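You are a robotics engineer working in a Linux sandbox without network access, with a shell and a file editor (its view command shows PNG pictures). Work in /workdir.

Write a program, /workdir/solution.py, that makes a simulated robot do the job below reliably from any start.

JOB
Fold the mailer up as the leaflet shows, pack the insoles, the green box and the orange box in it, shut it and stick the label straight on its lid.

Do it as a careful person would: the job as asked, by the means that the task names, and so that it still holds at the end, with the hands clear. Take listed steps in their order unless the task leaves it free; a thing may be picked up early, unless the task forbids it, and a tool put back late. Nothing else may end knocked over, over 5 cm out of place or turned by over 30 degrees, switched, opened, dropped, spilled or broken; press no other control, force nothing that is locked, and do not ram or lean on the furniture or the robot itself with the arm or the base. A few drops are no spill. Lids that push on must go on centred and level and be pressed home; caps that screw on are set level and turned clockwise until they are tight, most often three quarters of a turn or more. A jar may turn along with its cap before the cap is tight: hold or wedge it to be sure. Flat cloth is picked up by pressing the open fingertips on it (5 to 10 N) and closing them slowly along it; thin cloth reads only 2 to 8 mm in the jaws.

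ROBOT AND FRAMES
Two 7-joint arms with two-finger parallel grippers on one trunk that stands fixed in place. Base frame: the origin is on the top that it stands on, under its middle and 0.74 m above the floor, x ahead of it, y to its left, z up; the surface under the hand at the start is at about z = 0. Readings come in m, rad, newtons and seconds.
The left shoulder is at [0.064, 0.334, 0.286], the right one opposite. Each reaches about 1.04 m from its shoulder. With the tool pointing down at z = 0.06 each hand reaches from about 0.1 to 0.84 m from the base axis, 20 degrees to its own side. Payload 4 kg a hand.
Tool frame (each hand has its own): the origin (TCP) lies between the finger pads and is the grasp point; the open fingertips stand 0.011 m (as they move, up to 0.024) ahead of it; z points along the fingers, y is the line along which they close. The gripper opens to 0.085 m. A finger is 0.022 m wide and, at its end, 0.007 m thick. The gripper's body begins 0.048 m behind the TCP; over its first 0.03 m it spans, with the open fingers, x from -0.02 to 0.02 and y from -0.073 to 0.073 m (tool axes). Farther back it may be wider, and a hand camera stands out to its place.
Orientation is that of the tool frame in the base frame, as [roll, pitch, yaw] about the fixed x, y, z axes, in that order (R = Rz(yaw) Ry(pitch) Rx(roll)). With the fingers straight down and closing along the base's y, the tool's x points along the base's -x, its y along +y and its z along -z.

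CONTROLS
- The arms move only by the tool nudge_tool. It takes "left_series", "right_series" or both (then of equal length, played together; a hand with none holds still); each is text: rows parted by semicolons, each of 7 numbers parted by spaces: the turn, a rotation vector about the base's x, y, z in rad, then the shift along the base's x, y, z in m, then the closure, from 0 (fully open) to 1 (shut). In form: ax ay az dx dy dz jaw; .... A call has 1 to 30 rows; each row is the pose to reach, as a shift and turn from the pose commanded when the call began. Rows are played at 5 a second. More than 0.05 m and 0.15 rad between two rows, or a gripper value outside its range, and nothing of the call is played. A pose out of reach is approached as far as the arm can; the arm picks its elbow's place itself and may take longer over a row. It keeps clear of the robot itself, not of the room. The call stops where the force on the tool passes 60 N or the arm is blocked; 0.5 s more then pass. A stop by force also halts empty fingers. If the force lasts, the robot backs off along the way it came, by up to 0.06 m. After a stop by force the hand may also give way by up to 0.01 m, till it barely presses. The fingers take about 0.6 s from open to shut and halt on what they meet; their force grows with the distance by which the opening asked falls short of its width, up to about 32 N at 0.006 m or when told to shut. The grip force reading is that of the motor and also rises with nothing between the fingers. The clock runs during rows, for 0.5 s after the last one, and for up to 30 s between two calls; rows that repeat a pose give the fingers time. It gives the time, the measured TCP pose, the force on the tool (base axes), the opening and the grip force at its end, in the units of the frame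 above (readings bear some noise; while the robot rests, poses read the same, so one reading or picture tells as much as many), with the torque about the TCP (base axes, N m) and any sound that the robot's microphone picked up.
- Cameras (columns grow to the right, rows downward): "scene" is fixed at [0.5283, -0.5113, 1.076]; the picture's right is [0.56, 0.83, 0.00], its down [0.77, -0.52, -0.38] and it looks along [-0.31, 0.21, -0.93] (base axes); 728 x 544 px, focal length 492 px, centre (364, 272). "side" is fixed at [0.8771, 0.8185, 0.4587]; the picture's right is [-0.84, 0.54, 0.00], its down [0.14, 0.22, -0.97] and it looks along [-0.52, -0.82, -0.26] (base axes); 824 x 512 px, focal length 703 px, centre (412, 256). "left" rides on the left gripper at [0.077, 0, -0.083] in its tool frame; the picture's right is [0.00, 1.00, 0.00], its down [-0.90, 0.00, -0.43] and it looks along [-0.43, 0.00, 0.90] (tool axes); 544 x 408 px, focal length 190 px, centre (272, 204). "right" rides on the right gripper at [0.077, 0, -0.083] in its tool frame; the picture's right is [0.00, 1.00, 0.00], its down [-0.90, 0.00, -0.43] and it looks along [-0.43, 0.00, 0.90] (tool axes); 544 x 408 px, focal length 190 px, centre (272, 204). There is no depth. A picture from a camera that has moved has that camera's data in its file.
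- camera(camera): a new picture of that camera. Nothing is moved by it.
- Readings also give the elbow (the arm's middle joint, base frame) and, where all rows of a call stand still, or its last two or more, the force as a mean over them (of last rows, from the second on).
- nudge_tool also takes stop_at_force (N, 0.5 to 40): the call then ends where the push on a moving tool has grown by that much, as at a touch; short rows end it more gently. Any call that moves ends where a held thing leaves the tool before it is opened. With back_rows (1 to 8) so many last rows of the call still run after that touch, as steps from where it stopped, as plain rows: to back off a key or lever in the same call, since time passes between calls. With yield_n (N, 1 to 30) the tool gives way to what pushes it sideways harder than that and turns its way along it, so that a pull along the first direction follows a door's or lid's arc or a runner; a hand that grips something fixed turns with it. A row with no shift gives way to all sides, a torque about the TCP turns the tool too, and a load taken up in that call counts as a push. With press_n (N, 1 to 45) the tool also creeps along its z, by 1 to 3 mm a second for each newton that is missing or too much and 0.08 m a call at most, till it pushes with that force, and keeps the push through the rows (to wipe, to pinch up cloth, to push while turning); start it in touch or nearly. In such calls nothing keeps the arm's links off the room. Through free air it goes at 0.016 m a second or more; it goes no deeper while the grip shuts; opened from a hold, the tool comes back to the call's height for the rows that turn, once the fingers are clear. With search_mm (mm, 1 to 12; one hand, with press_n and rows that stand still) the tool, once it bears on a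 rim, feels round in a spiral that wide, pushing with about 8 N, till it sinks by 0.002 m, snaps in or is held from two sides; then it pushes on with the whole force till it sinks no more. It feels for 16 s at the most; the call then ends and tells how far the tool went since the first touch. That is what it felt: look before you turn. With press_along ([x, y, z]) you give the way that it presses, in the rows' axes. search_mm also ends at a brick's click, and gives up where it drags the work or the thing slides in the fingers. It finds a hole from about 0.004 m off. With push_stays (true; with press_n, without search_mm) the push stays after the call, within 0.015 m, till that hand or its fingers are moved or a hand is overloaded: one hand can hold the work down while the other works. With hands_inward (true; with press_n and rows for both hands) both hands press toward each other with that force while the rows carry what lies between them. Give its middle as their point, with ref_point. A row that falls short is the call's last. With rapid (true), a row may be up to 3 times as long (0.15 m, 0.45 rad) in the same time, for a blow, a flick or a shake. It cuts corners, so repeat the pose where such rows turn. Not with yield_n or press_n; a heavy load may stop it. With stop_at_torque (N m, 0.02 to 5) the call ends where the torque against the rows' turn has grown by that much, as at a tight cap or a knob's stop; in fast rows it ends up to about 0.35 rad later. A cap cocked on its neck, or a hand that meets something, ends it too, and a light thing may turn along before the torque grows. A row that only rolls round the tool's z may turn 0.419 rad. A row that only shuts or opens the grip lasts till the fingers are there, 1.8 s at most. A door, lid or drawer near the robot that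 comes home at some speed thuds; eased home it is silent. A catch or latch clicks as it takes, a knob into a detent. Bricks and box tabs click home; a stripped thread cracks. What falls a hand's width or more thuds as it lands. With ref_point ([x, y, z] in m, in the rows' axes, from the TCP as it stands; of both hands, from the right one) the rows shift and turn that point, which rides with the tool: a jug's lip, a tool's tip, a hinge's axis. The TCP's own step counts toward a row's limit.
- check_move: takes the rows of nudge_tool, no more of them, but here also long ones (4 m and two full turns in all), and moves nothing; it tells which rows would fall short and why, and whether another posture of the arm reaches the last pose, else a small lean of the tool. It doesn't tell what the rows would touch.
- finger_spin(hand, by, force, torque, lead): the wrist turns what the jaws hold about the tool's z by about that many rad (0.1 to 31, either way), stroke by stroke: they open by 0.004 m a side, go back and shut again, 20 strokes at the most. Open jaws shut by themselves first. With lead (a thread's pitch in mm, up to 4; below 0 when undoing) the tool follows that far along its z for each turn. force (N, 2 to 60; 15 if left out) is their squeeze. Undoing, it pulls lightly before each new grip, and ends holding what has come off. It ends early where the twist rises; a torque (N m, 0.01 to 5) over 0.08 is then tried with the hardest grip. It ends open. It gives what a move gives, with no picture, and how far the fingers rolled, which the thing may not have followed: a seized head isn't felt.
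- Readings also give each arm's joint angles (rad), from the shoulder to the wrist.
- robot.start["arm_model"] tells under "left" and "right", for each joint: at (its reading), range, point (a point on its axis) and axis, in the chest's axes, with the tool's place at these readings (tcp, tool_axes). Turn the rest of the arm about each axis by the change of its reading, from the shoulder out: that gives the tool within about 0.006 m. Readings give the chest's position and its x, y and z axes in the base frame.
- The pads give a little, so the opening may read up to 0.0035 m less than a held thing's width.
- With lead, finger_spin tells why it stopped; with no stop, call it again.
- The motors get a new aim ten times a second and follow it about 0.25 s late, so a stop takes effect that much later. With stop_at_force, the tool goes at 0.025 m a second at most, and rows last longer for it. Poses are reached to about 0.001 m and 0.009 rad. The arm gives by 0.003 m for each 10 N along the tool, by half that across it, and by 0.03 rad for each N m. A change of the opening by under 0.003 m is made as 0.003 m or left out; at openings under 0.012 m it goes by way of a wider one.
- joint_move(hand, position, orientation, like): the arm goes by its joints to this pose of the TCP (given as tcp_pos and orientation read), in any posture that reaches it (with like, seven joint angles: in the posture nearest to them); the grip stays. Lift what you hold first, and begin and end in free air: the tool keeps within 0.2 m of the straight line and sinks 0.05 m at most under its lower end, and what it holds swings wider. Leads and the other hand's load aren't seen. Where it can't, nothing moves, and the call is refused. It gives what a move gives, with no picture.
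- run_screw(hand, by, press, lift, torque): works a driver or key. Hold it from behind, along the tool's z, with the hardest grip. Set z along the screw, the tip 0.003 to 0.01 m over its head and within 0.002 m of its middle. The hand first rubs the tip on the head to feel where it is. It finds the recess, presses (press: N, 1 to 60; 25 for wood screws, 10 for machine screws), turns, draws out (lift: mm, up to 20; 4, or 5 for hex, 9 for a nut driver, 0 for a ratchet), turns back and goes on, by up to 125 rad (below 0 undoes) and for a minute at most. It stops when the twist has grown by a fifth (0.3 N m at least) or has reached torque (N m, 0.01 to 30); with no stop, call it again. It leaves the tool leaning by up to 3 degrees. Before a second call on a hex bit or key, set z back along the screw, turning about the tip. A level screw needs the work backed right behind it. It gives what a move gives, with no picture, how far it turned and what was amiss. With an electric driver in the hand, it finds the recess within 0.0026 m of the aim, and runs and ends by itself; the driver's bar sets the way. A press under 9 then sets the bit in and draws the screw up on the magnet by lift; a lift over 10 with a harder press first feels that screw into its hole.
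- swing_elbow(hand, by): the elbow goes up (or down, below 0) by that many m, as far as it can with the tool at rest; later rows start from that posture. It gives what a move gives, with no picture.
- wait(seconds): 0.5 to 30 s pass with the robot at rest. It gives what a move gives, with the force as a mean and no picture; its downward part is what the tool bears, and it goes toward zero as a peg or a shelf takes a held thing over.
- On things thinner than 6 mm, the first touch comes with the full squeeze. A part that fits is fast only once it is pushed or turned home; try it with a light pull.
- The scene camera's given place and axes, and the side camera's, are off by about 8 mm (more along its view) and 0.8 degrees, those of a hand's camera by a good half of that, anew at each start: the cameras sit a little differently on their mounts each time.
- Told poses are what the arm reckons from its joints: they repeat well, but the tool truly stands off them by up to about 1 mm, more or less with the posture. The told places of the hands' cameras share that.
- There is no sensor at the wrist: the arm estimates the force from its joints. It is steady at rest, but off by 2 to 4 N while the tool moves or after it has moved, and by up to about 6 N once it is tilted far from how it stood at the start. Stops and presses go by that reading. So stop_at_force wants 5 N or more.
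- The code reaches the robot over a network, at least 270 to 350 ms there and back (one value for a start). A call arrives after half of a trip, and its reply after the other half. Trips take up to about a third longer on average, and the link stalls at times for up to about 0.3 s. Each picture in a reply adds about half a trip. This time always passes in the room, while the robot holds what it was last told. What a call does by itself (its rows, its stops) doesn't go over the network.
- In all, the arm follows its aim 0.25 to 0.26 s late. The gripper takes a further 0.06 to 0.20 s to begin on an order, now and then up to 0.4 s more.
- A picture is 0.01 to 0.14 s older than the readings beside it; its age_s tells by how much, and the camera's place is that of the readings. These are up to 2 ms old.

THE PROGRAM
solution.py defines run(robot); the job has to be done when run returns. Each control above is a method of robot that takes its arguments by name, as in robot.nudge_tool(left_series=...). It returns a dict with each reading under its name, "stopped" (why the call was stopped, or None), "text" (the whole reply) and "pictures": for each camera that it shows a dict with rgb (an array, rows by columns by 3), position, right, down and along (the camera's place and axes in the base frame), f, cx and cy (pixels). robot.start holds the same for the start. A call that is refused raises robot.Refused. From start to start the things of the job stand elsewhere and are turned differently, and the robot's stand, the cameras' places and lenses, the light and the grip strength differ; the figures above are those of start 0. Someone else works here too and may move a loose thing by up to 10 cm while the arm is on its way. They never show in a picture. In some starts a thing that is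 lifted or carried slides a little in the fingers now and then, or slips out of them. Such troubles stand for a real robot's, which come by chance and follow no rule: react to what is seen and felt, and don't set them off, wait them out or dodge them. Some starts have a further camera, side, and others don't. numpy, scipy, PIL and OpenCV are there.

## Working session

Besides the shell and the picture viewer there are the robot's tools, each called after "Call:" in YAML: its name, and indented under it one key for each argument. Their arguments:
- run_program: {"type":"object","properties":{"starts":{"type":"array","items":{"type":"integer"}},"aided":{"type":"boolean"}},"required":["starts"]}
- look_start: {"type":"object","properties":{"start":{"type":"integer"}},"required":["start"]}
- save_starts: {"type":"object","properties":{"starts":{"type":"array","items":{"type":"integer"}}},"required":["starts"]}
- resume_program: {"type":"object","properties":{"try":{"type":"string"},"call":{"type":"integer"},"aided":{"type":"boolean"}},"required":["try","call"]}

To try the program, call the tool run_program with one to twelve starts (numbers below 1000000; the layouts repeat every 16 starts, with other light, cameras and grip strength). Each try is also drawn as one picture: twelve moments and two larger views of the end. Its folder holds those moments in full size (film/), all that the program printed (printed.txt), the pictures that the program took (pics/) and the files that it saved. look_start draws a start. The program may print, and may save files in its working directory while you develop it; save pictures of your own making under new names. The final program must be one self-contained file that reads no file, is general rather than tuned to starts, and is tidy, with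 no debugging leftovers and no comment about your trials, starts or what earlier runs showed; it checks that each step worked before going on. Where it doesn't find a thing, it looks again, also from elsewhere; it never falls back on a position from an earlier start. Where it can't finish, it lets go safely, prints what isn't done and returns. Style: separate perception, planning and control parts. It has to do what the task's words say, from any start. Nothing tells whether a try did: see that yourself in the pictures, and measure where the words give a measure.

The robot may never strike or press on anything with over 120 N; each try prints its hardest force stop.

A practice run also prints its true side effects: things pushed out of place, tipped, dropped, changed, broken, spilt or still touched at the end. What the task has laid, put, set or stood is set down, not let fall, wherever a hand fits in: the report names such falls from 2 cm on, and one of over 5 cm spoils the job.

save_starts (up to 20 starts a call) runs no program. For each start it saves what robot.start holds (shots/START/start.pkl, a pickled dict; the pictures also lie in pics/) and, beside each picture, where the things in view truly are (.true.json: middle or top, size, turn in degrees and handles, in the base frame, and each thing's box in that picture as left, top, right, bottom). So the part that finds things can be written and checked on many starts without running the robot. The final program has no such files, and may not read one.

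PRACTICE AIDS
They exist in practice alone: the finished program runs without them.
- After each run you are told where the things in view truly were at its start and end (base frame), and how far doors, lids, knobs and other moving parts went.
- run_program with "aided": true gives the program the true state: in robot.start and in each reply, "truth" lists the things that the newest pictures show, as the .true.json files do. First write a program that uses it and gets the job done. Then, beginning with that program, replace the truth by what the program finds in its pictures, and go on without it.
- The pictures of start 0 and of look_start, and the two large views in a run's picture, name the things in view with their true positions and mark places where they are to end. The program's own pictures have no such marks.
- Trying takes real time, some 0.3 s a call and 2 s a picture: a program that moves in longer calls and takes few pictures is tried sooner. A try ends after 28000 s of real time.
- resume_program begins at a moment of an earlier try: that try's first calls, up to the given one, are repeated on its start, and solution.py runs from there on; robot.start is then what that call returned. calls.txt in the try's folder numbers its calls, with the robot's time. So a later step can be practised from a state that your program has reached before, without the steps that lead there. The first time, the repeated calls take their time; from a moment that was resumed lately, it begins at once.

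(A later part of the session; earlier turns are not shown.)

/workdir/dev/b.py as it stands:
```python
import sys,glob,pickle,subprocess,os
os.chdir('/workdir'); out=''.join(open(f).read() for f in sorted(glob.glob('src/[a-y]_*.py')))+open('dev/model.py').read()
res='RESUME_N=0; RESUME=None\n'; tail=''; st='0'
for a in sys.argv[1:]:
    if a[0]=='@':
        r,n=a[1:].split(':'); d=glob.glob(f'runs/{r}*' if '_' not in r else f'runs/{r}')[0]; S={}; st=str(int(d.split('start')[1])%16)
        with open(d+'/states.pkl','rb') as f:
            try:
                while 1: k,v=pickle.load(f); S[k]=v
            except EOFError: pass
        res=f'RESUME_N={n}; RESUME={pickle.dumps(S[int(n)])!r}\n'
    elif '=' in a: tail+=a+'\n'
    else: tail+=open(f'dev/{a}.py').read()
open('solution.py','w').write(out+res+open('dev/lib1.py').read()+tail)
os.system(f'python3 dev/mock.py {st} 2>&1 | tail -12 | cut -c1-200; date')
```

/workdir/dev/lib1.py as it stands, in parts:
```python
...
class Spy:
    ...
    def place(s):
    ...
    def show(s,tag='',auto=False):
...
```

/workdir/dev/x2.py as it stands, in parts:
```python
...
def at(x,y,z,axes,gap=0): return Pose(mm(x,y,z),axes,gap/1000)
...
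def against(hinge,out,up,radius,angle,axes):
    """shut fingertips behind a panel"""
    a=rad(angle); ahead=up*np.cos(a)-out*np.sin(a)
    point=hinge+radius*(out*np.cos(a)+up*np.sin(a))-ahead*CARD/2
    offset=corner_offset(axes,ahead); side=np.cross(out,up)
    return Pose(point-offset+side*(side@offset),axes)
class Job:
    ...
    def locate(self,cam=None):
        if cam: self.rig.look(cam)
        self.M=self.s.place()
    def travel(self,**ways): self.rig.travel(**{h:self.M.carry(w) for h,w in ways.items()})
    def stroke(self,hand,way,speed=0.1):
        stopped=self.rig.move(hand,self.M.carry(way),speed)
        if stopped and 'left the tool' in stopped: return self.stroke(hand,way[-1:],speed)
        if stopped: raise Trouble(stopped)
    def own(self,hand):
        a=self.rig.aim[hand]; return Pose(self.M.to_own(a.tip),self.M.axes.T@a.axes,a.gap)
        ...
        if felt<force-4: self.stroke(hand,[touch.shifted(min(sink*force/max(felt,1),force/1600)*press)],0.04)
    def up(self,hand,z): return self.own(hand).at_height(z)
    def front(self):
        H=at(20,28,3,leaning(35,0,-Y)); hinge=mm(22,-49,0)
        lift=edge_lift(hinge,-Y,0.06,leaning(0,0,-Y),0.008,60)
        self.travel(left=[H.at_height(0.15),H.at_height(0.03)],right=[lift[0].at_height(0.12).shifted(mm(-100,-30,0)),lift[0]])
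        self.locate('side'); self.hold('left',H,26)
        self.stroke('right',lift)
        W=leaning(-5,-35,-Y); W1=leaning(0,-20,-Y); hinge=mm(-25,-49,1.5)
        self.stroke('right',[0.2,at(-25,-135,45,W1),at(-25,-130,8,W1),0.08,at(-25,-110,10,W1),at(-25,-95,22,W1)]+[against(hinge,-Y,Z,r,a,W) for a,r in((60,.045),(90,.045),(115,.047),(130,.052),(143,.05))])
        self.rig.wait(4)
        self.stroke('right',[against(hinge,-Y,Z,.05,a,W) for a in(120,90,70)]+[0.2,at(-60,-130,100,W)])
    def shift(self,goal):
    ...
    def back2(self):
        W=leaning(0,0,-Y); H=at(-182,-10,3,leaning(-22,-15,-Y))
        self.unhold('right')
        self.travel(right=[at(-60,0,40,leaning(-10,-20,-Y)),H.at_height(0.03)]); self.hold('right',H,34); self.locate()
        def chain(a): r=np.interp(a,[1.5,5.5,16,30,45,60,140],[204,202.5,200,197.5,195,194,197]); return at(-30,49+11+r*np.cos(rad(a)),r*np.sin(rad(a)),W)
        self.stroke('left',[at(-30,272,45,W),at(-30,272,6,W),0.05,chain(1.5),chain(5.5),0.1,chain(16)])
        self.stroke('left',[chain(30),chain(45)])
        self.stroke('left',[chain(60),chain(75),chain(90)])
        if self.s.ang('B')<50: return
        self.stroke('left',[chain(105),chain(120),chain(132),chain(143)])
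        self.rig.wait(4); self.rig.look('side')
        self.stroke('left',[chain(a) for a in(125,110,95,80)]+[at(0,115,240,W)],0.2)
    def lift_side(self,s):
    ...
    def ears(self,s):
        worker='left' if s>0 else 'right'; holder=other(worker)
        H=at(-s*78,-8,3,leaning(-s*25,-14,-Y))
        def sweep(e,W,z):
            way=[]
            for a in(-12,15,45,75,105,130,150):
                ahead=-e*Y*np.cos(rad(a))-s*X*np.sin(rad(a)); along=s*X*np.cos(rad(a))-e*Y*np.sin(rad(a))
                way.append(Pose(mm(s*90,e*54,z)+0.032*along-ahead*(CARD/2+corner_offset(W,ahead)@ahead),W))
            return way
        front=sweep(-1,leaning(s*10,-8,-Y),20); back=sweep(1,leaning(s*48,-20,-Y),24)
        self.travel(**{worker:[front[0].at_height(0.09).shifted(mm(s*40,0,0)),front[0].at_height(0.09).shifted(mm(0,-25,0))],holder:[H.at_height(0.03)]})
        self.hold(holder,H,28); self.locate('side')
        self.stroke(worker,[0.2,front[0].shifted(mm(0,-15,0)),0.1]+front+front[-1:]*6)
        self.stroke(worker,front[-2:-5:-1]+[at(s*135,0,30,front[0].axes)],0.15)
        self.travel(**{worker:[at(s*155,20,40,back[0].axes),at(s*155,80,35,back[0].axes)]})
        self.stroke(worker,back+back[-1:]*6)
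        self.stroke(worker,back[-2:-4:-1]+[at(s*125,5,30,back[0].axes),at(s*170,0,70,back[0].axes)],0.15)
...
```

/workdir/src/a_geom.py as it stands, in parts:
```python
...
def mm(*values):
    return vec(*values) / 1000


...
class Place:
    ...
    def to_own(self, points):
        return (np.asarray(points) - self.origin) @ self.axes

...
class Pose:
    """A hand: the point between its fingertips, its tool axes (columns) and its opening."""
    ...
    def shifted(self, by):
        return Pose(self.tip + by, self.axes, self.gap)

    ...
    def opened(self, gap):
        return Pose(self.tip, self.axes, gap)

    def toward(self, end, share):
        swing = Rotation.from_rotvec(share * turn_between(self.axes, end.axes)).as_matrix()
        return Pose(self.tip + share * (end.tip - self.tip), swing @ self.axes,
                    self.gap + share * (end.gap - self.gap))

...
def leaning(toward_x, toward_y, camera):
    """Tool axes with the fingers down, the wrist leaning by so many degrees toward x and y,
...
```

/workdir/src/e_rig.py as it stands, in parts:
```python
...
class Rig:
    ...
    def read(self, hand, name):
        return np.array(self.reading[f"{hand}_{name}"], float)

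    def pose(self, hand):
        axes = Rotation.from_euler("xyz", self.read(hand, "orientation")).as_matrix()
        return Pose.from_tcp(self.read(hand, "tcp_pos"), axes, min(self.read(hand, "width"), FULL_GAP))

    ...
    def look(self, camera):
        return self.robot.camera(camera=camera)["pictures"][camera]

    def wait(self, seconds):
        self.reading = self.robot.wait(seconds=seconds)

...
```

View /workdir/v/a.png

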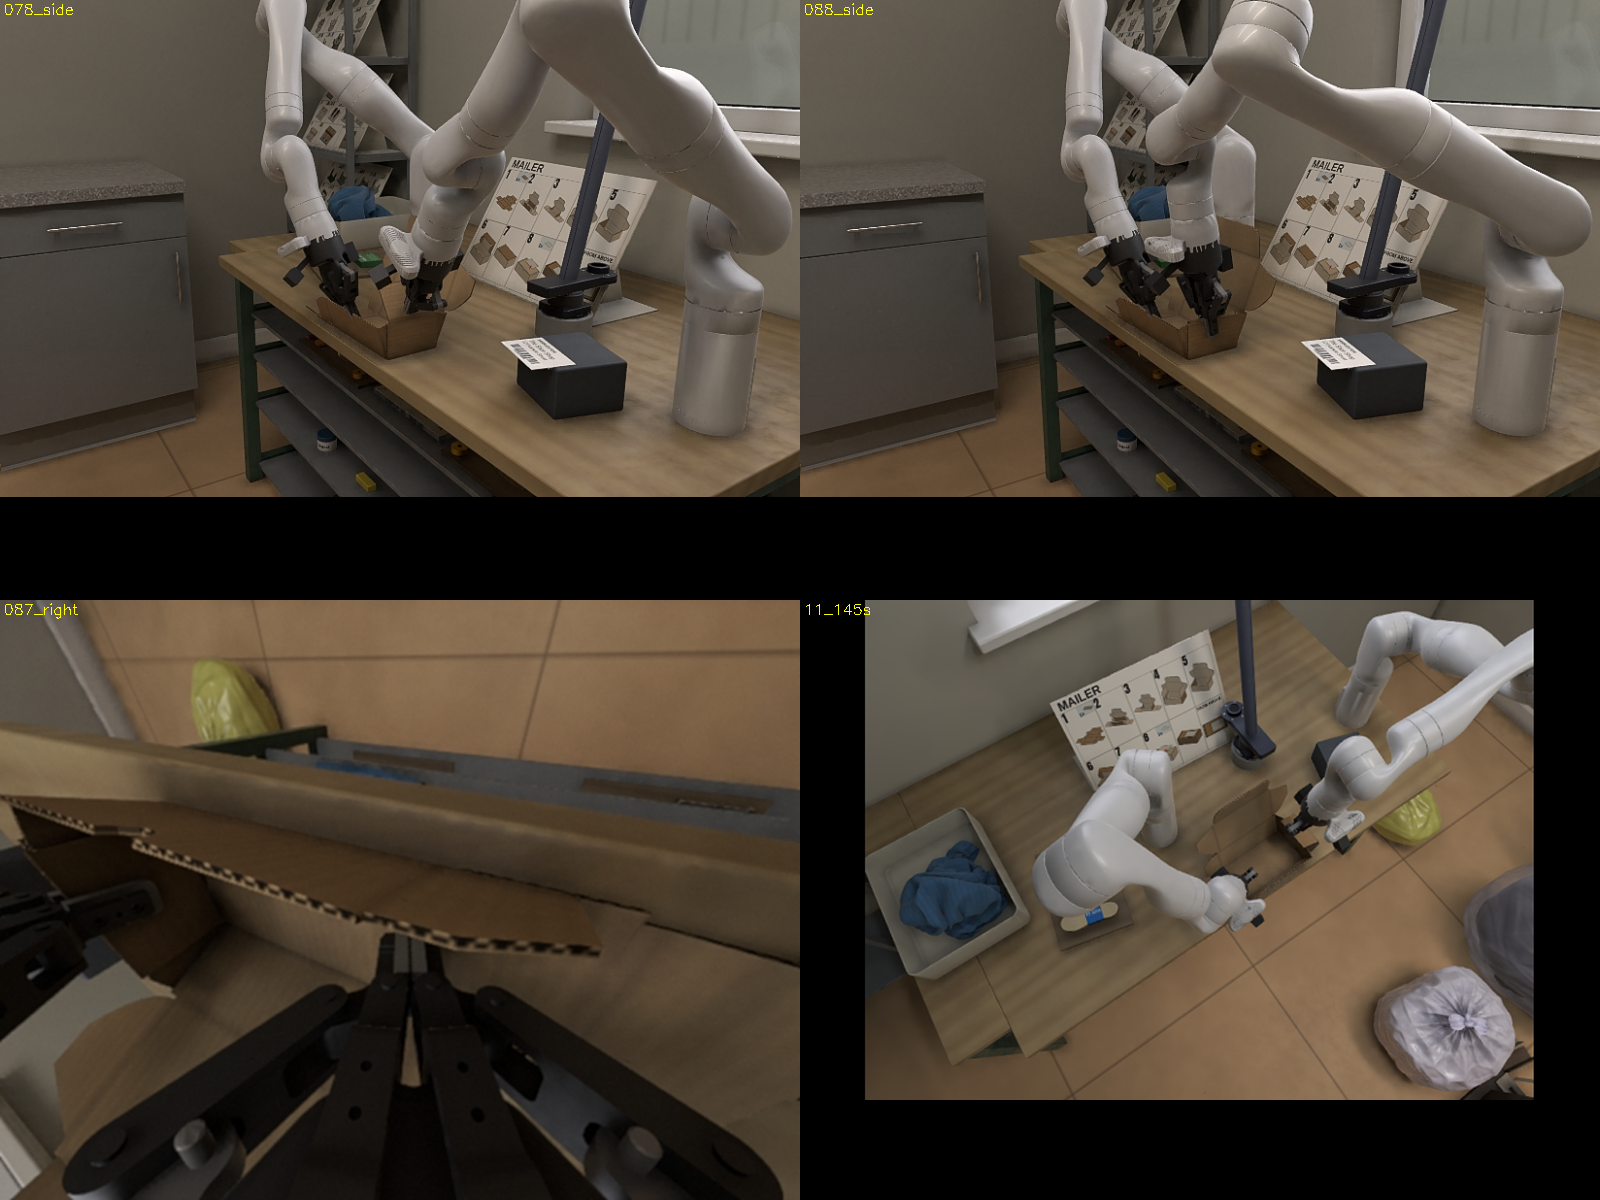

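```bash
cd /workdir && cat > dev/x3.py <<'E'
def t1(j):
    p=j.own('left')
    for dz in (4,8,14):
        j.stroke('left',[p.shifted(-dz/1000*Z)],0.02)
    j.rig.wait(1); j.rig.look('right')
    p=j.own('left')
    j.stroke('left',[p.opened(0.04)]*2+[p.opened(0.04).shifted(0.08*Z)])
E
python3 dev/b.py x2 x3 @025:58 'DO="t1(j)"'
```

```text
mock ok, t 6
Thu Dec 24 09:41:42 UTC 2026
```

Call:
resume_program:
  try: "025_start0"
  call: 58
  aided: true

```text
start 0: the program ran to its end; ended at 150 s after 6 calls; force stops 0; side effects: order box is still touched; picture: runs/026_start0/film.png
truly, at the start (base frame, m): mailer middle [0.221, -0.22, 0.002], turned 96.0 degrees; insoles middle [0.16, -0.588, 0.017], turned -103.0 degrees; mailer inside top [0.217, -0.221, 0.003], turned 96.0 degrees; green box middle [0.081, -0.571, 0.017], turned -103.0 degrees; orange box middle [-0.002, -0.552, 0.017], turned -103.0 degrees; label middle [0.225, 0.164, 0.075], turned 73.0 degrees; work t-shirt middle [-0.052, -0.832, 0.048], its own corners (two of the hem, then the upper outer ends) [[-0.061, -0.738, 0.008], [-0.033, -0.842, 0.006], [-0.181, -0.751, 0.016], [0.007, -0.763, 0.005]], the middle of its top edge [-0.085, -0.942, 0.008], 12% lying open; mailer right front ear middle [0.288, -0.102, 0.002], turned to -0.0 degrees (shut 90.0, open 0.0); laundry tub middle [-0.075, -0.84, 0.043], turned -180.0 degrees; mailer right inner wall middle [0.202, -0.03, 0.002], turned to -0.0 degrees (shut 90.0, open 0.0); mailer right wall top middle [0.206, -0.063, 0.002], turned to -0.0 degrees (shut 90.0, open 0.0); mailer right outer wall middle [0.209, -0.097, 0.002], turned to -0.0 degrees (shut 90.0, open 0.0); mailer front wall middle [0.3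, -0.212, 0.002], turned to 0.0 degrees (shut 90.0, open 0.0); label feeder middle [0.178, 0.179, 0.038], turned 73.0 degrees; goods board middle [0.086, -0.572, 0.005], turned -103.0 degrees; mailer right back ear middle [0.133, -0.117, 0.002], turned to 0.0 degrees (shut 90.0, open 0.0)
truly, at the end (base frame, m): mailer middle [0.282, -0.163, 0.002], turned 91.0 degrees; insoles middle [0.16, -0.588, 0.017], turned -103.0 degrees; mailer inside top [0.278, -0.163, 0.003], turned 91.0 degrees; green box middle [0.081, -0.571, 0.017], turned -103.0 degrees; label middle [0.225, 0.164, 0.075], turned 73.0 degrees; mailer left outer wall middle [0.285, -0.287, 0.002], turned to 0.4 degrees (shut 90.0, open 0.0); mailer left front ear middle [0.344, -0.273, 0.029], turned to -0.7 degrees (shut 90.0, open 0.0); mailer right inner wall middle [0.28, -0.059, 0.068], turned to 64.5 degrees (shut 90.0, open 0.0); mailer left wall top middle [0.286, -0.321, 0.002], turned to -1.1 degrees (shut 90.0, open 0.0); mailer left back ear middle [0.225, -0.276, 0.028], turned to 0.2 degrees (shut 90.0, open 0.0); mailer right wall top middle [0.279, -0.032, 0.053], turned to 40.3 degrees (shut 90.0, open 0.0); mailer right front ear middle [0.319, -0.069, 0.036], turned to 82.0 degrees (shut 90.0, open 0.0); mailer right back ear middle [0.239, -0.068, 0.036], turned to 72.9 degrees (shut 90.0, open 0.0); mailer right outer wall middle [0.28, -0.051, 0.026], turned to 51.7 degrees (shut 90.0, open 0.0); mailer front wall middle [0.342, -0.162, 0.03], turned to 70.0 degrees (shut 90.0, open 0.0); mailer right lid wing middle [0.19, -0.061, 0.101], turned to 0.2 degrees (shut 90.0, open 0.0)
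truly, parts that move: mailer right front ear turns from 90 (shut) to 0 (open) degrees: -0 at the start, -0 to 105.1 on the way, 82 at the end; mailer right inner wall turns from 90 (shut) to 0 (open) degrees: -0 at the start, -0 to 110.6 on the way, 64.5 at the end; mailer right wall top turns from 90 (shut) to 0 (open) degrees: -0 at the start, -0 to 76.1 on the way, 40.3 at the end; mailer right outer wall turns from 90 (shut) to 0 (open) degrees: -0 at the start, -0 to 94.6 on the way, 51.7 at the end; mailer front wall turns from 90 (shut) to 0 (open) degrees: 0 at the start, 0 to 72.8 on the way, 70 at the end; mailer right back ear turns from 90 (shut) to 0 (open) degrees: 0 at the start, 0 to 101.3 on the way, 72.9 at the end; mailer left outer wall turns from 90 (shut) to 0 (open) degrees: 0.2 at the start, 0.2 to 0.4 on the way, 0.4 at the end; mailer left front ear turns from 90 (shut) to 0 (open) degrees: -0.8 at the start, -0.8 to -0.7 on the way, -0.7 at the end
[59] t1 t143 M(282,-163,2|91|0) F=71 Ef+=89 Eb+=89 O+=90 T+=70 I+=110 |l F(3,0,14) e(0,-0,6) |l w9.1 |r F(0,-1,6) e(0,0,0) 
[60] t1 t144 |l F(5,1,23) e(0,-0,10) 
[61] t1 t145 |l F(8,2,34) e(-0,-0,16) 
[64] end t150 M(282,-163,2|91|0) F=70 Ef+=82 Eb+=73 O+=52 T+=40 I+=64 |l w40.3 |r F(0,-0,6) e(-0,0,0)
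```

```bash
cd /workdir && python3 - <<'E'
s=open('dev/x2.py').read()
s=s.replace("""(130,.052),(143,.05))])
        self.rig.wait(4)
""","""(130,.052),(143,.05))])
        self.crease('right',against(hinge,-Y,Z,.05,150,W))
""")
s=s.replace("""    def up(self""","""    def crease(self,hand,pose):
        self.stroke(hand,[pose.shifted(-0.004*Z)],0.05)
        lag=self.M.to_own(self.rig.pose(hand).tip)-pose.tip
        self.stroke(hand,[pose.shifted(-0.004*Z-1.3*lag)],0.05)
        self.rig.wait(6)
    def up(self""")
s=s.replace("""        self.rig.wait(4); self.rig.look('side')
        self.stroke('left',[chain(a) for a in(125,110,95,80)]+[at(0,115,240,W)],0.2)""","""        def on(r,a): return against(mm(-30,49,1.5),Y,Z,r/1000,a,W)
        self.stroke('left',[on(160,132),on(54,132),on(54,142)],0.15)
        self.crease('left',on(54,150)); self.rig.look('side')
        self.stroke('left',[0.1,on(54,132),0.2,on(160,130)]+[chain(a) for a in(125,110,95,85)]+[at(0,100,240,W)],0.2)""")
s=s.replace("for a in(-12,15,45,75,105,130,150):","for a in(-35,-10,15,45,75,105,122,138):").replace("e*54,z)+0.032","e*50,z)+0.032")
s=s.replace("front=sweep(-1,leaning(s*10,-8,-Y),20)","front=sweep(-1,leaning(s*45,-5,-Y),24)")
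open('dev/x2.py','w').write(s)
E
python3 dev/b.py x2 'DO="j.front(); j.shift(Place(0.28,-0.16,rad(90))); j.back0(); j.back(); j.back2(); j.clear(); j.lift_side(1); j.ears(1); j.roll(1)"'
```

```text
    try: exec(DO)
         ~~~~^^^^
  File "<string>", line 1, in <module>
  File "/workdir/solution.py", line 483, in back2
    if self.s.ang('B')<50: return
       ~~~~~~~~~~^^^^^
  File "/workdir/solution.py", line 378, in ang
    return next(s.truth['mailer '+n]['now'] for n,b in ABBR.items() if b==a)
  File "/workdir/solution.py", line 378, in <genexpr>
    return next(s.truth['mailer '+n]['now'] for n,b in ABBR.items() if b==a)
                ~~~~~~~^^^^^^^^^^^^^
KeyError: 'mailer back wall'
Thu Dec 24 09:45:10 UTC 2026
```

```bash
cd /workdir && sed -i "/if self.s.ang('B')<50: return/d" dev/x2.py && python3 dev/b.py x2 'DO="j.front(); j.shift(Place(0.28,-0.16,rad(90))); j.back0(); j.back(); j.back2(); j.clear(); j.lift_side(1); j.ears(1); j.roll(1)"'
```

```text
REACH right ['unhold:474', 'back2:477'] 0.241 0.244
REACH right ['lift_side:492'] 0.235 0.338
REACH right ['hold:437', 'lift_side:493'] 0.235 0.236
REACH right ['hold:439', 'lift_side:493'] 0.237 0.238
REACH right ['unhold:474', 'lift_side:494'] 0.235 0.236
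REACH left ['ears:511'] 0.231 0.284
REACH left ['ears:512'] 0.2 0.26
REACH left ['ears:513'] 0.214 0.302
REACH left ['ears:514'] 0.239 0.297
REACH left ['roll:521'] 0.206 0.26
REACH left ['roll:522'] 0.216 0.312
mock ok, t 143
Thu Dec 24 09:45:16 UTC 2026
```

```bash
cd /workdir && python3 - <<'E'
s=open('dev/x2.py').read()
s=s.replace("        self.M=self.s.place()\n","        if type(self.s.r).__name__!='Mock' or not hasattr(self,'M'): self.M=self.s.place()\n")
open('dev/x2.py','w').write(s)
E
python3 dev/b.py x2 'DO="j.front(); j.shift(Place(0.28,-0.16,rad(90))); j.back0(); j.back(); j.back2(); j.clear(); j.lift_side(1); j.ears(1); j.roll(1)"'
```

```text
CLOSE ['front:451'] 0.011 0.004
REACH left ['ears:512'] 0.241 0.296
mock ok, t 142
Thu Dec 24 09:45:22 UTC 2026
```

Call:
run_program:
  starts: [0]
  aided: true

```text
start 0: the program ran to its end; ended at 21 s after 7 calls; force stops 1, the hardest at 60 N; side effects: order box is still touched; order box front is still touched; picture: runs/027_start0/film.png
truly, at the start (base frame, m): mailer middle [0.221, -0.22, 0.002], turned 96.0 degrees; insoles middle [0.16, -0.588, 0.017], turned -103.0 degrees; mailer inside top [0.217, -0.221, 0.003], turned 96.0 degrees; green box middle [0.081, -0.571, 0.017], turned -103.0 degrees; orange box middle [-0.002, -0.552, 0.017], turned -103.0 degrees; label middle [0.225, 0.164, 0.075], turned 73.0 degrees; work t-shirt middle [-0.052, -0.832, 0.048], its own corners (two of the hem, then the upper outer ends) [[-0.061, -0.738, 0.008], [-0.033, -0.842, 0.006], [-0.181, -0.751, 0.016], [0.007, -0.763, 0.005]], the middle of its top edge [-0.085, -0.942, 0.008], 12% lying open; mailer right front ear middle [0.288, -0.102, 0.002], turned to -0.0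 degrees (shut 90.0, open 0.0); laundry tub middle [-0.075, -0.84, 0.043], turned -180.0 degrees; mailer right inner wall middle [0.202, -0.03, 0.002], turned to -0.0 degrees (shut 90.0, open 0.0); mailer right wall top middle [0.206, -0.063, 0.002], turned to -0.0 degrees (shut 90.0, open 0.0); mailer right outer wall middle [0.209, -0.097, 0.002], turned to -0.0 degrees (shut 90.0, open 0.0); mailer front wall middle [0.3, -0.212, 0.002], turned to 0.0 degrees (shut 90.0, open 0.0); label feeder middle [0.178, 0.179, 0.038], turned 73.0 degrees; goods board middle [0.086, -0.572, 0.005], turned -103.0 degrees; mailer right back ear middle [0.133, -0.117, 0.002], turned to 0.0 degrees (shut 90.0, open 0.0)
truly, at the end (base frame, m): mailer middle [0.212, -0.223, 0.002], turned 92.0 degrees; insoles middle [0.16, -0.588, 0.017], turned -103.0 degrees; mailer inside top [0.208, -0.223, 0.003], turned 92.0 degrees; green box middle [0.081, -0.571, 0.017], turned -103.0 degrees; orange box middle [-0.002, -0.552, 0.017], turned -103.0 degrees; label middle [0.225, 0.164, 0.075], turned 73.0 degrees; mailer front wall middle [0.239, -0.222, 0.023], turned to 136.0 degrees (shut 90.0, open 0.0); mailer back wall middle [0.132, -0.227, 0.002], turned to 0.1 degrees (shut 90.0, open 0.0); mailer right front ear middle [0.236, -0.111, 0.023], turned to -4.3 degrees (shut 90.0, open 0.0); mailer left front ear middle [0.246, -0.333, 0.023], turned to -4.3 degrees (shut 90.0, open 0.0); mailer right outer wall middle [0.207, -0.099, 0.002], turned to 0.6 degrees (shut 90.0, open 0.0); mailer right back ear middle [0.129, -0.115, 0.002], turned to 0.1 degrees (shut 90.0, open 0.0); mailer left outer wall middle [0.217, -0.347, 0.002], turned to 0.5 degrees (shut 90.0, open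 0.0); mailer right wall top middle [0.205, -0.066, 0.002], turned to -0.1 degrees (shut 90.0, open 0.0); mailer lid middle [0.054, -0.23, 0.002], turned to -0.2 degrees (shut 90.0, open 0.0); mailer left wall top middle [0.218, -0.381, 0.002], turned to -0.1 degrees (shut 90.0, open 0.0)
truly, parts that move: mailer right front ear turns from 90 (shut) to 0 (open) degrees: -0 at the start, -4.4 to -0 on the way, -4.3 at the end; mailer right inner wall turns from 90 (shut) to 0 (open) degrees: -0 at the start, -0 to -0 on the way, -0 at the end; mailer right wall top turns from 90 (shut) to 0 (open) degrees: -0 at the start, -0.1 to -0 on the way, -0.1 at the end; mailer right outer wall turns from 90 (shut) to 0 (open) degrees: -0 at the start, -0 to 0.6 on the way, 0.6 at the end; mailer front wall turns from 90 (shut) to 0 (open) degrees: 0 at the start, 0 to 137.1 on the way, 136 at the end; mailer right back ear turns from 90 (shut) to 0 (open) degrees: 0 at the start, 0 to 0.1 on the way, 0.1 at the end; mailer back wall turns from 90 (shut) to 0 (open) degrees: -0 at the start, -0 to 0.1 on the way, 0.1 at the end; mailer lid turns from 90 (shut) to 0 (open) degrees: -0 at the start, -0.2 to -0 on the way, -0.2 at the end
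[1] travel t7 M(221,-220,2|96|0) 
[3] hold t9 |l F(1,0,13) e(-2,1,8) 
[4] hold t10 |l F(3,1,26) e(-4,0,15) 
[5] front t15 F=23 
[6] front t19 F=137 Ef+=-4 Ef-=-4 |r F(1,-5,8) e(0,-2,2) 
  STOP 7 stopped in row 3 (left hand): the force on the tool passed its limit at 60 N (the readings are from after the stop); the commanded pose is now the measured one
TROUBLE stopped in row 3 (left hand): the force on the tool passed its limit at 60 N (the readings are from after the stop); the commanded pose is now the measured one
[7] end t21 M(212,-223,2|92|0) F=136 Ef+=-4 Ef-=-4 |l w1.6 |r F(-0,-0,4) e(0,0,0)
```

```bash
cd /workdir && ls runs/027_start0/film; sed -n 451p solution.py; tail -1 runs/027_start0/calls.txt | cut -c1-600; python3 - <<'E'
import json
for l in open('/workdir/runs/027_start0/log.jsonl'):
    d=json.loads(l)
    if d['n'] in(6,7): print(d['text'][:1500])
E
```

```text
00_0s.png
01_0s.png
02_7s.png
03_7s.png
04_7s.png
05_15s.png
06_15s.png
07_21s.png
08_21s.png
09_21s.png
10_21s.png
11_21s.png
        self.stroke('right',lift)
7 20.9 s nudge_tool
t: 19.3
left_tcp_pos: [0.1883, -0.1891, 0.0233]
left_orientation: [2.503, 0.007, 0.101]
left_force: [-2.5, 2.6, 26.2]
left_ft_torque: [-0.25, -0.17, 0.01]
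left_width: 0.0
left_finger_force: 25.6
left_joint angles: [1.7, 0.885, 0.639, 2.194, -2.33, 0.735, 0.757]
left_elbow: [0.0239, 0.004, 0.549]
right_tcp_pos: [0.2586, -0.2428, 0.0488]
right_orientation: [-3.035, 0.598, 0.162]
right_force: [5.3, 1.1, 8.3]
right_ft_torque: [0.11, -0.03, -0.04]
right_width: 0.0
right_finger_force: 22.1
right_joint angles: [-0.276, 0.888, -0.721, 2.056, 0.363, 0.986, -0.567]
right_elbow: [0.37, -0.425, 0.5541]
right joints allow a turn about the tool's z of: [4.189, -4.712]
chest position: [0.0001, 0.0001, 0.2859]
chest axes: [[1.0, 0.0, 0.0002], [0.0, 1.0, -0.0002], [-0.0002, 0.0002, 1.0]]
t: 20.9
left_tcp_pos: [0.1876, -0.1897, 0.0254]
left_orientation: [2.501, 0.007, 0.097]
left_force: [-0.9, 0.8, 0.2]
left_ft_torque: [-0.08, -0.28, 0.04]
left_width: 0.0016
left_finger_force: 1.0
left_joint angles: [1.702, 0.88, 0.639, 2.194, -2.328, 0.733, 0.757]
left_elbow: [0.0241, 0.0051, 0.551]
right_tcp_pos: [0.2473, -0.2444, 0.0521]
right_orientation: [-3.035, 0.588, 0.162]
right_force: [0.1, 0.0, 3.7]
right_ft_torque: [0.01, -0.1, -0.03]
right_width: 0.0
right_finger_force: 22.2
right_joint angles: [-0.279, 0.862, -0.723, 2.103, 0.36, 0.951, -0.572]
right_elbow: [0.3619, -0.4239, 0.5629]
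right joints allow a turn about the tool's z of: [4.189, -4.712]
chest position: [0.0002, 0.0001, 0.2859]
chest axes: [[1.0, 0.0, 0.0], [0.0, 1.0, 0.0], [0.0, 0.0, 1.0]]
stops so far: 1, the hardest at 60 N
stopped in row 3 (left hand): the force on the tool passed its limit at 60 N (the readings are from after the stop); the commanded pose is now the measured one
```

View /workdir/runs/027_start0/film.png

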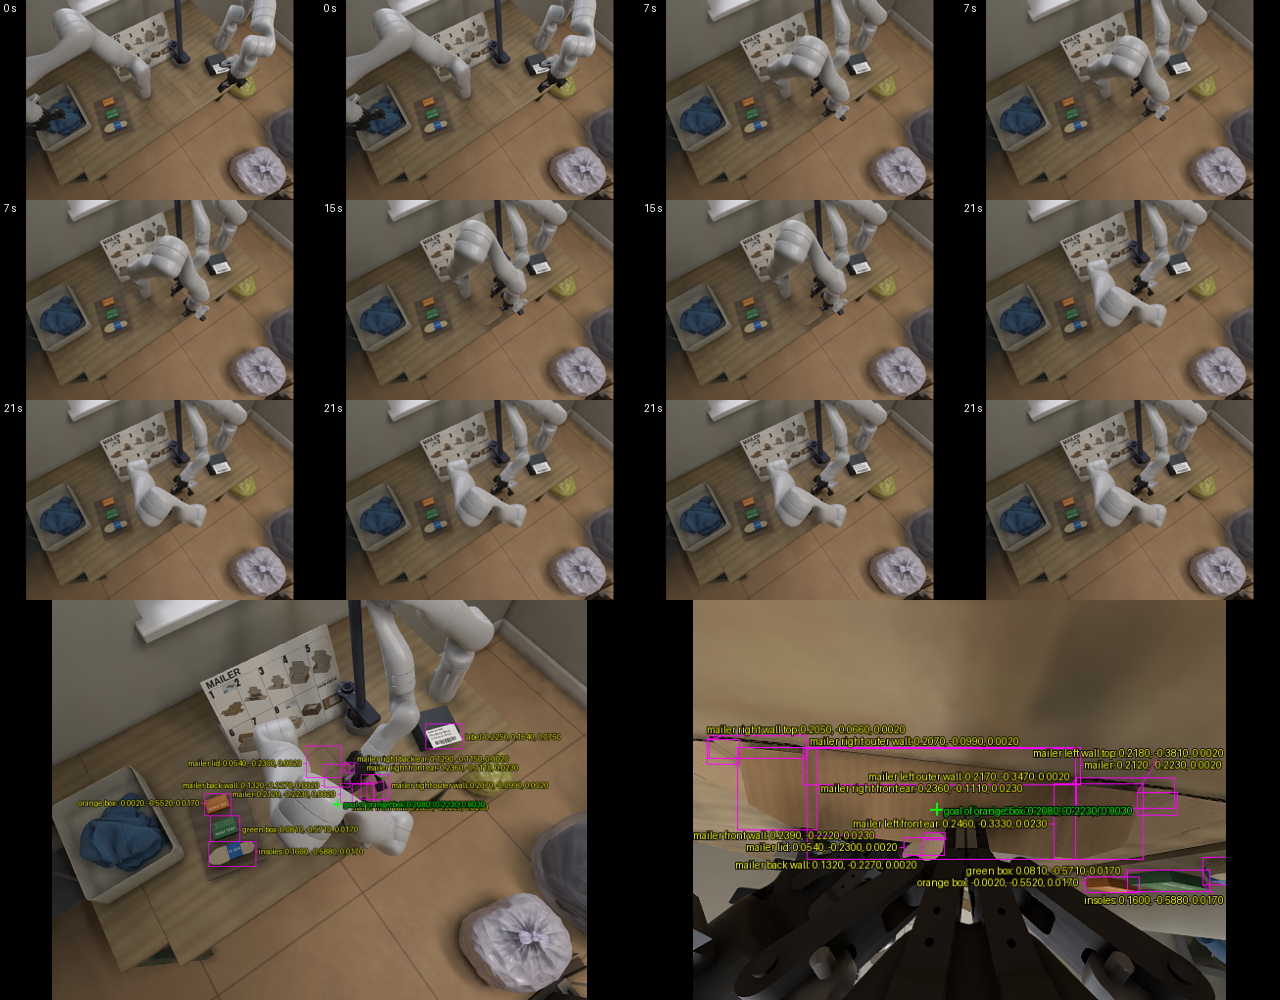

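```bash
cd /workdir && cat > dev/x3.py <<'E'
def t1(j):
    for c in ('side','left'): j.rig.look(c)
    p=j.own('right'); print(p.tip, j.own('left').tip)
    W=leaning(-5,-35,-Y); q=against(mm(-25,-49,1.5),-Y,Z,.05,150,W).shifted(-0.004*Z); print(q.tip)
    for k in (0.25,0.5,0.75,1):
        j.stroke('right',[p.toward(q,k)],0.02); j.s.show()
    for c in ('side','left'): j.rig.look(c)
E
python3 dev/b.py x2 x3 @027:6 'DO="t1(j)"'
```

```text
mock ok, t 5
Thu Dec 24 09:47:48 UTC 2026
```

Call:
resume_program:
  try: "027_start0"
  call: 6
  aided: true

```text
start 0: the program ran to its end; ended at 26 s after 8 calls; force stops 0; side effects: order box is still touched; order box front is still touched; picture: runs/028_start0/film.png
truly, at the start (base frame, m): mailer middle [0.221, -0.22, 0.002], turned 96.0 degrees; insoles middle [0.16, -0.588, 0.017], turned -103.0 degrees; mailer inside top [0.217, -0.221, 0.003], turned 96.0 degrees; green box middle [0.081, -0.571, 0.017], turned -103.0 degrees; orange box middle [-0.002, -0.552, 0.017], turned -103.0 degrees; label middle [0.225, 0.164, 0.075], turned 73.0 degrees; work t-shirt middle [-0.052, -0.832, 0.048], its own corners (two of the hem, then the upper outer ends) [[-0.061, -0.738, 0.008], [-0.033, -0.842, 0.006], [-0.181, -0.751, 0.016], [0.007, -0.763, 0.005]], the middle of its top edge [-0.085, -0.942, 0.008], 12% lying open; mailer right front ear middle [0.288, -0.102, 0.002], turned to -0.0 degrees (shut 90.0, open 0.0); laundry tub middle [-0.075, -0.84, 0.043], turned -180.0 degrees; mailer right inner wall middle [0.202, -0.03, 0.002], turned to -0.0 degrees (shut 90.0, open 0.0); mailer right wall top middle [0.206, -0.063, 0.002], turned to -0.0 degrees (shut 90.0, open 0.0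); mailer right outer wall middle [0.209, -0.097, 0.002], turned to -0.0 degrees (shut 90.0, open 0.0); mailer front wall middle [0.3, -0.212, 0.002], turned to 0.0 degrees (shut 90.0, open 0.0); label feeder middle [0.178, 0.179, 0.038], turned 73.0 degrees; goods board middle [0.086, -0.572, 0.005], turned -103.0 degrees; mailer right back ear middle [0.133, -0.117, 0.002], turned to 0.0 degrees (shut 90.0, open 0.0)
truly, at the end (base frame, m): mailer middle [0.217, -0.222, 0.002], turned 94.0 degrees; insoles middle [0.16, -0.588, 0.017], turned -103.0 degrees; mailer inside top [0.213, -0.222, 0.003], turned 94.0 degrees; green box middle [0.081, -0.571, 0.017], turned -103.0 degrees; orange box middle [-0.002, -0.552, 0.017], turned -103.0 degrees; label middle [0.225, 0.164, 0.075], turned 73.0 degrees; mailer front wall middle [0.241, -0.22, 0.019], turned to 145.3 degrees (shut 90.0, open 0.0); mailer back wall middle [0.138, -0.227, 0.002], turned to 0.1 degrees (shut 90.0, open 0.0); mailer left front ear middle [0.255, -0.329, 0.025], turned to -24.2 degrees (shut 90.0, open 0.0); mailer right front ear middle [0.239, -0.111, 0.025], turned to -24.2 degrees (shut 90.0, open 0.0); mailer right back ear middle [0.131, -0.116, 0.002], turned to 0.1 degrees (shut 90.0, open 0.0); mailer right outer wall middle [0.208, -0.098, 0.002], turned to 0.2 degrees (shut 90.0, open 0.0); mailer left outer wall middle [0.226, -0.345, 0.002], turned to 0.4 degrees (shut 90.0, open 0.0); mailer right wall top middle [0.206, -0.064, 0.002], turned to -0.0 degrees (shut 90.0, open 0.0); mailer lid middle [0.06, -0.233, 0.002], turned to -0.1 degrees (shut 90.0, open 0.0); mailer left back ear middle [0.147, -0.338, 0.002], turned to 0.2 degrees (shut 90.0, open 0.0)
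truly, parts that move: mailer right front ear turns from 90 (shut) to 0 (open) degrees: -0 at the start, -24.2 to -0 on the way, -24.2 at the end; mailer right inner wall turns from 90 (shut) to 0 (open) degrees: -0 at the start, -0 to -0 on the way, -0 at the end; mailer right wall top turns from 90 (shut) to 0 (open) degrees: -0 at the start, -0 to -0 on the way, -0 at the end; mailer right outer wall turns from 90 (shut) to 0 (open) degrees: -0 at the start, -0 to 0.2 on the way, 0.2 at the end; mailer front wall turns from 90 (shut) to 0 (open) degrees: 0 at the start, 0 to 145.3 on the way, 145.3 at the end; mailer right back ear turns from 90 (shut) to 0 (open) degrees: 0 at the start, 0 to 0.1 on the way, 0.1 at the end; mailer back wall turns from 90 (shut) to 0 (open) degrees: -0 at the start, -0 to 0.1 on the way, 0.1 at the end; mailer lid turns from 90 (shut) to 0 (open) degrees: -0 at the start, -0.1 to -0 on the way, -0.1 at the end
[-0.0245 -0.0203  0.0272] [ 0.0248  0.0268 -0.0113]
[-0.025   0.0026  0.0307]
[9]  t22 M(220,-221,2|96|0) F=140 Ef+=-10 Ef-=-10 |l F(3,2,26) e(-4,2,15) |r F(0,-10,3) e(0,-6,1) 
[10]  t23 M(220,-221,2|96|0) F=142 Ef+=-16 Ef-=-16 |l F(3,2,26) e(-4,2,15) |r F(0,-11,4) e(1,-5,1) 
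[11]  t24 M(217,-222,2|94|0) F=143 Ef+=-18 Ef-=-18 |l F(3,3,26) e(-4,2,15) |r F(-0,-11,4) e(0,-6,1) 
[12]  t25 M(217,-222,2|94|0) F=145 Ef+=-22 Ef-=-22 |l F(3,3,26) e(-4,2,15) |r F(-1,-12,4) e(1,-6,1) 
[14] end t25 M(217,-222,2|94|0) F=145 Ef+=-24 Ef-=-24 |l F(3,3,26) e(-4,2,15) |r F(-1,-12,4) e(1,-6,1)
```

```bash
cd /workdir && python3 - <<'E'
s=open('dev/x2.py').read()
s=s.replace("""(115,.047),(130,.052),(143,.05))])
        self.crease('right',against(hinge,-Y,Z,.05,150,W))
""","""(115,.050),(128,.054),(135,.054))])
        self.crease('right',against(hinge,-Y,Z,.054,135,W).shifted(mm(0,2,-14)))
""")
s=s.replace("""        self.stroke(hand,[pose.shifted(-0.004*Z-1.3*lag)],0.05)""","""        self.stroke(hand,[pose.shifted(-0.004*Z-1.3*lag*Z)],0.05)""")
s=s.replace("""[on(160,132),on(54,132),on(54,142)],0.15)
        self.crease('left',on(54,150))""","""[on(160,132),on(54,132),on(54,135)],0.15)
        self.crease('left',on(54,135).shifted(mm(0,-2,-15)))""")
open('dev/x2.py','w').write(s)
E
python3 dev/b.py x2 'DO="j.front(); j.shift(Place(0.28,-0.16,rad(90))); j.back0(); j.back(); j.back2(); j.clear(); j.lift_side(1); j.ears(1); j.roll(1)"'
```

```text
CLOSE ['front:451'] 0.011 0.004
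REACH left ['ears:512'] 0.241 0.296
mock ok, t 142
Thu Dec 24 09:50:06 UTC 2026
```

Call:
run_program:
  starts: [0]
  aided: true

```text
start 0: the program ran to its end; ended at 152 s after 62 calls; force stops 0; side effects: order box is still touched; picture: runs/029_start0/film.png
truly, at the start (base frame, m): mailer middle [0.221, -0.22, 0.002], turned 96.0 degrees; insoles middle [0.16, -0.588, 0.017], turned -103.0 degrees; mailer inside top [0.217, -0.221, 0.003], turned 96.0 degrees; green box middle [0.081, -0.571, 0.017], turned -103.0 degrees; orange box middle [-0.002, -0.552, 0.017], turned -103.0 degrees; label middle [0.225, 0.164, 0.075], turned 73.0 degrees; work t-shirt middle [-0.052, -0.832, 0.048], its own corners (two of the hem, then the upper outer ends) [[-0.061, -0.738, 0.008], [-0.033, -0.842, 0.006], [-0.181, -0.751, 0.016], [0.007, -0.763, 0.005]], the middle of its top edge [-0.085, -0.942, 0.008], 12% lying open; mailer right front ear middle [0.288, -0.102, 0.002], turned to -0.0 degrees (shut 90.0, open 0.0); laundry tub middle [-0.075, -0.84, 0.043], turned -180.0 degrees; mailer right inner wall middle [0.202, -0.03, 0.002], turned to -0.0 degrees (shut 90.0, open 0.0); mailer right wall top middle [0.206, -0.063, 0.002], turned to -0.0 degrees (shut 90.0, open 0.0); mailer right outer wall middle [0.209, -0.097, 0.002], turned to -0.0 degrees (shut 90.0, open 0.0); mailer front wall middle [0.3, -0.212, 0.002], turned to 0.0 degrees (shut 90.0, open 0.0); label feeder middle [0.178, 0.179, 0.038], turned 73.0 degrees; goods board middle [0.086, -0.572, 0.005], turned -103.0 degrees; mailer right back ear middle [0.133, -0.117, 0.002], turned to 0.0 degrees (shut 90.0, open 0.0)
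truly, at the end (base frame, m): mailer middle [0.286, -0.161, 0.002], turned 88.0 degrees; insoles middle [0.16, -0.588, 0.017], turned -103.0 degrees; mailer inside top [0.282, -0.161, 0.003], turned 88.0 degrees; green box middle [0.081, -0.571, 0.017], turned -103.0 degrees; label middle [0.225, 0.164, 0.075], turned 73.0 degrees; mailer left outer wall middle [0.282, -0.285, 0.002], turned to 0.2 degrees (shut 90.0, open 0.0); mailer left front ear middle [0.343, -0.274, 0.028], turned to -11.8 degrees (shut 90.0, open 0.0); mailer right inner wall middle [0.289, -0.055, 0.068], turned to 66.0 degrees (shut 90.0, open 0.0); mailer left wall top middle [0.281, -0.319, 0.002], turned to -1.0 degrees (shut 90.0, open 0.0); mailer left back ear middle [0.22, -0.269, 0.028], turned to -22.5 degrees (shut 90.0, open 0.0); mailer right lid wing middle [0.218, -0.055, 0.107], turned to 1.4 degrees (shut 90.0, open 0.0); mailer right wall top middle [0.29, -0.029, 0.052], turned to 37.2 degrees (shut 90.0, open 0.0); mailer front wall middle [0.343, -0.163, 0.031], turned to 75.1 degrees (shut 90.0, open 0.0); mailer right front ear middle [0.326, -0.067, 0.035], turned to 74.0 degrees (shut 90.0, open 0.0); mailer right back ear middle [0.254, -0.065, 0.034], turned to 75.6 degrees (shut 90.0, open 0.0); mailer left inner wall middle [0.28, -0.352, 0.002], turned to 0.9 degrees (shut 90.0, open 0.0)
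truly, parts that move: mailer right front ear turns from 90 (shut) to 0 (open) degrees: -0 at the start, -27.4 to 132.2 on the way, 74 at the end; mailer right inner wall turns from 90 (shut) to 0 (open) degrees: -0 at the start, -0 to 119.3 on the way, 66 at the end; mailer right wall top turns from 90 (shut) to 0 (open) degrees: -0 at the start, -0 to 73.4 on the way, 37.2 at the end; mailer right outer wall turns from 90 (shut) to 0 (open) degrees: -0 at the start, -0 to 92.8 on the way, 90.4 at the end; mailer front wall turns from 90 (shut) to 0 (open) degrees: 0 at the start, 0 to 146.2 on the way, 75.1 at the end; mailer right back ear turns from 90 (shut) to 0 (open) degrees: 0 at the start, -49.7 to 136.4 on the way, 75.6 at the end; mailer back wall turns from 90 (shut) to 0 (open) degrees: -0 at the start, -0 to 154.1 on the way, 80.9 at the end; mailer lid turns from 90 (shut) to 0 (open) degrees: -0 at the start, -3.2 to 13.4 on the way, 1.5 at the end
[1] travel t7 M(221,-220,2|96|0) 
[3] hold t9 |l F(1,0,13) e(-2,1,8) 
[4] hold t10 |l F(3,1,26) e(-4,0,15) 
[5] front t15 F=23 
[6] front t19 F=131 |r F(-1,-4,3) e(-0,-2,1) 
[7] crease t21 F=143 Ef+=-15 Ef-=-15 |r F(-0,-3,20) e(-0,-2,6) 
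[8] crease t22 F=145 Ef+=-24 Ef-=-24 |r F(-0,-2,24) e(-0,-2,7) 
[9] crease t28 Ef+=-27 Ef-=-27 
[10] front t31 F=86 Ef+=-12 Ef-=-12 
[11] travel t35 M(220,-218,2|96|0) 
[12] shift t37 F=83 |l w2.9 
[13] shift t39 M(281,-160,2|90|0) 
[14] shift t41 |l w40.0 
[18] hold t56 |r F(1,3,28) e(-1,2,8) 
[19] back t61 K=53 |l F(2,11,7) e(0,8,4) 
[20] back t62 K=23 
[23] hold t68 |r F(3,2,30) e(2,1,9) 
[24] back2 t70 M(283,-160,2|89|0) L=6 K=31 
[25] back2 t72 B=28 L=13 K=37 
[26] back2 t75 B=75 L=12 K=33 
[27] back2 t78 L=9 K=31 
[28] back2 t80 B=133 L=1 K=23 
[29] crease t82 B=140 Eb-=-5 |l F(2,4,19) e(-2,1,12) 
[30] crease t83 B=145 Eb-=-16 |l F(6,5,31) e(-2,-0,18) 
[31] crease t90 F=73 B=154 L=-3 Eb+=-49 Eb-=-49 |l F(0,-1,17) e(-3,-3,11) 
[33] back2 t94 F=71 L=2 Eb-=-22 
[36] travel t100 B=91 Eb+=-22 
[37] hold t102 |r F(2,2,29) e(2,1,9) 
[39] lift_side t108 T+=2 I+=52 |l F(11,3,13) e(5,0,4) 
[40] lift_side t109 T+=1 I+=22 
[43] hold t114 |r F(3,2,27) e(3,2,7) 
[45] ears t119 F=84 Ef+=132 
[46] ears t121 Ef+=71 
[47] travel t124 F=81 
[48] ears t128 M(286,-161,2|88|0) Eb+=136 
[50] travel t132 B=81 
[51] roll t136 F=76 Eb+=74 O+=26 T+=8 I+=43 
[52] roll t139 Ef+=92 Eb+=93 O+=91 I+=30 
[54] roll t141 Ef+=100 Eb+=102 O+=93 T+=30 I+=52 |l F(2,1,5) e(-1,-0,3) 
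[55] roll t142 Ef+=97 Eb+=97 T+=59 |l w24.7 
[56] roll t144 Ef+=89 Eb+=89 O+=88 T+=73 I+=58 |l w24.7 
[57] roll t146 O+=89 T+=66 I+=101 
[58] roll t148 I+=110 |l F(-0,-3,6) e(-1,-2,3) |l w12.0 
[59] roll t149 T+=62 I+=118 |l w9.1 
[62] end t152 M(286,-161,2|88|0) F=75 Ef+=74 Eb+=76 T+=37 I+=66 Ef-=-12 Eb-=-22 |l w40.0 |r F(1,1,28) e(2,1,7)
```

```bash
cd /workdir && cat > dev/x3.py <<'E'
def t1(j,s=1):
    worker='left'
    def Q(x,z,lean,gap):
        W=leaning(s*lean,-10,-Y); out=W[:,1]*np.sign(W[0,1]*s)
        return Pose(mm(s*x,-3,z)+out*gap/2000,W,gap/1000)
    for way in ([(83,76,35,18)],[(79,68,25,18)],[(78,62,15,18)],[(78,57,8,18)],[(78,52,3,18)],[(78,44,0,18)],[(78,32,0,18)],[(81,32,0,15)],[(83.5,32,0,12)]):
        j.stroke(worker,[Q(*b) for b in way],0.03)
    p=Q(83.5,32,0,12)
    j.stroke(worker,[p.opened(0.008)]*2); j.stroke(worker,[p.opened(0)]*2); j.rig.look('right')
    j.stroke(worker,[p.opened(0.04)]*2+[p.opened(0.04).shifted(0.08*Z)])
E
python3 dev/b.py x2 x3 @029:52 'DO="t1(j)"'
```

```text
mock ok, t 15
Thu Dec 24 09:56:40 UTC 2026
```

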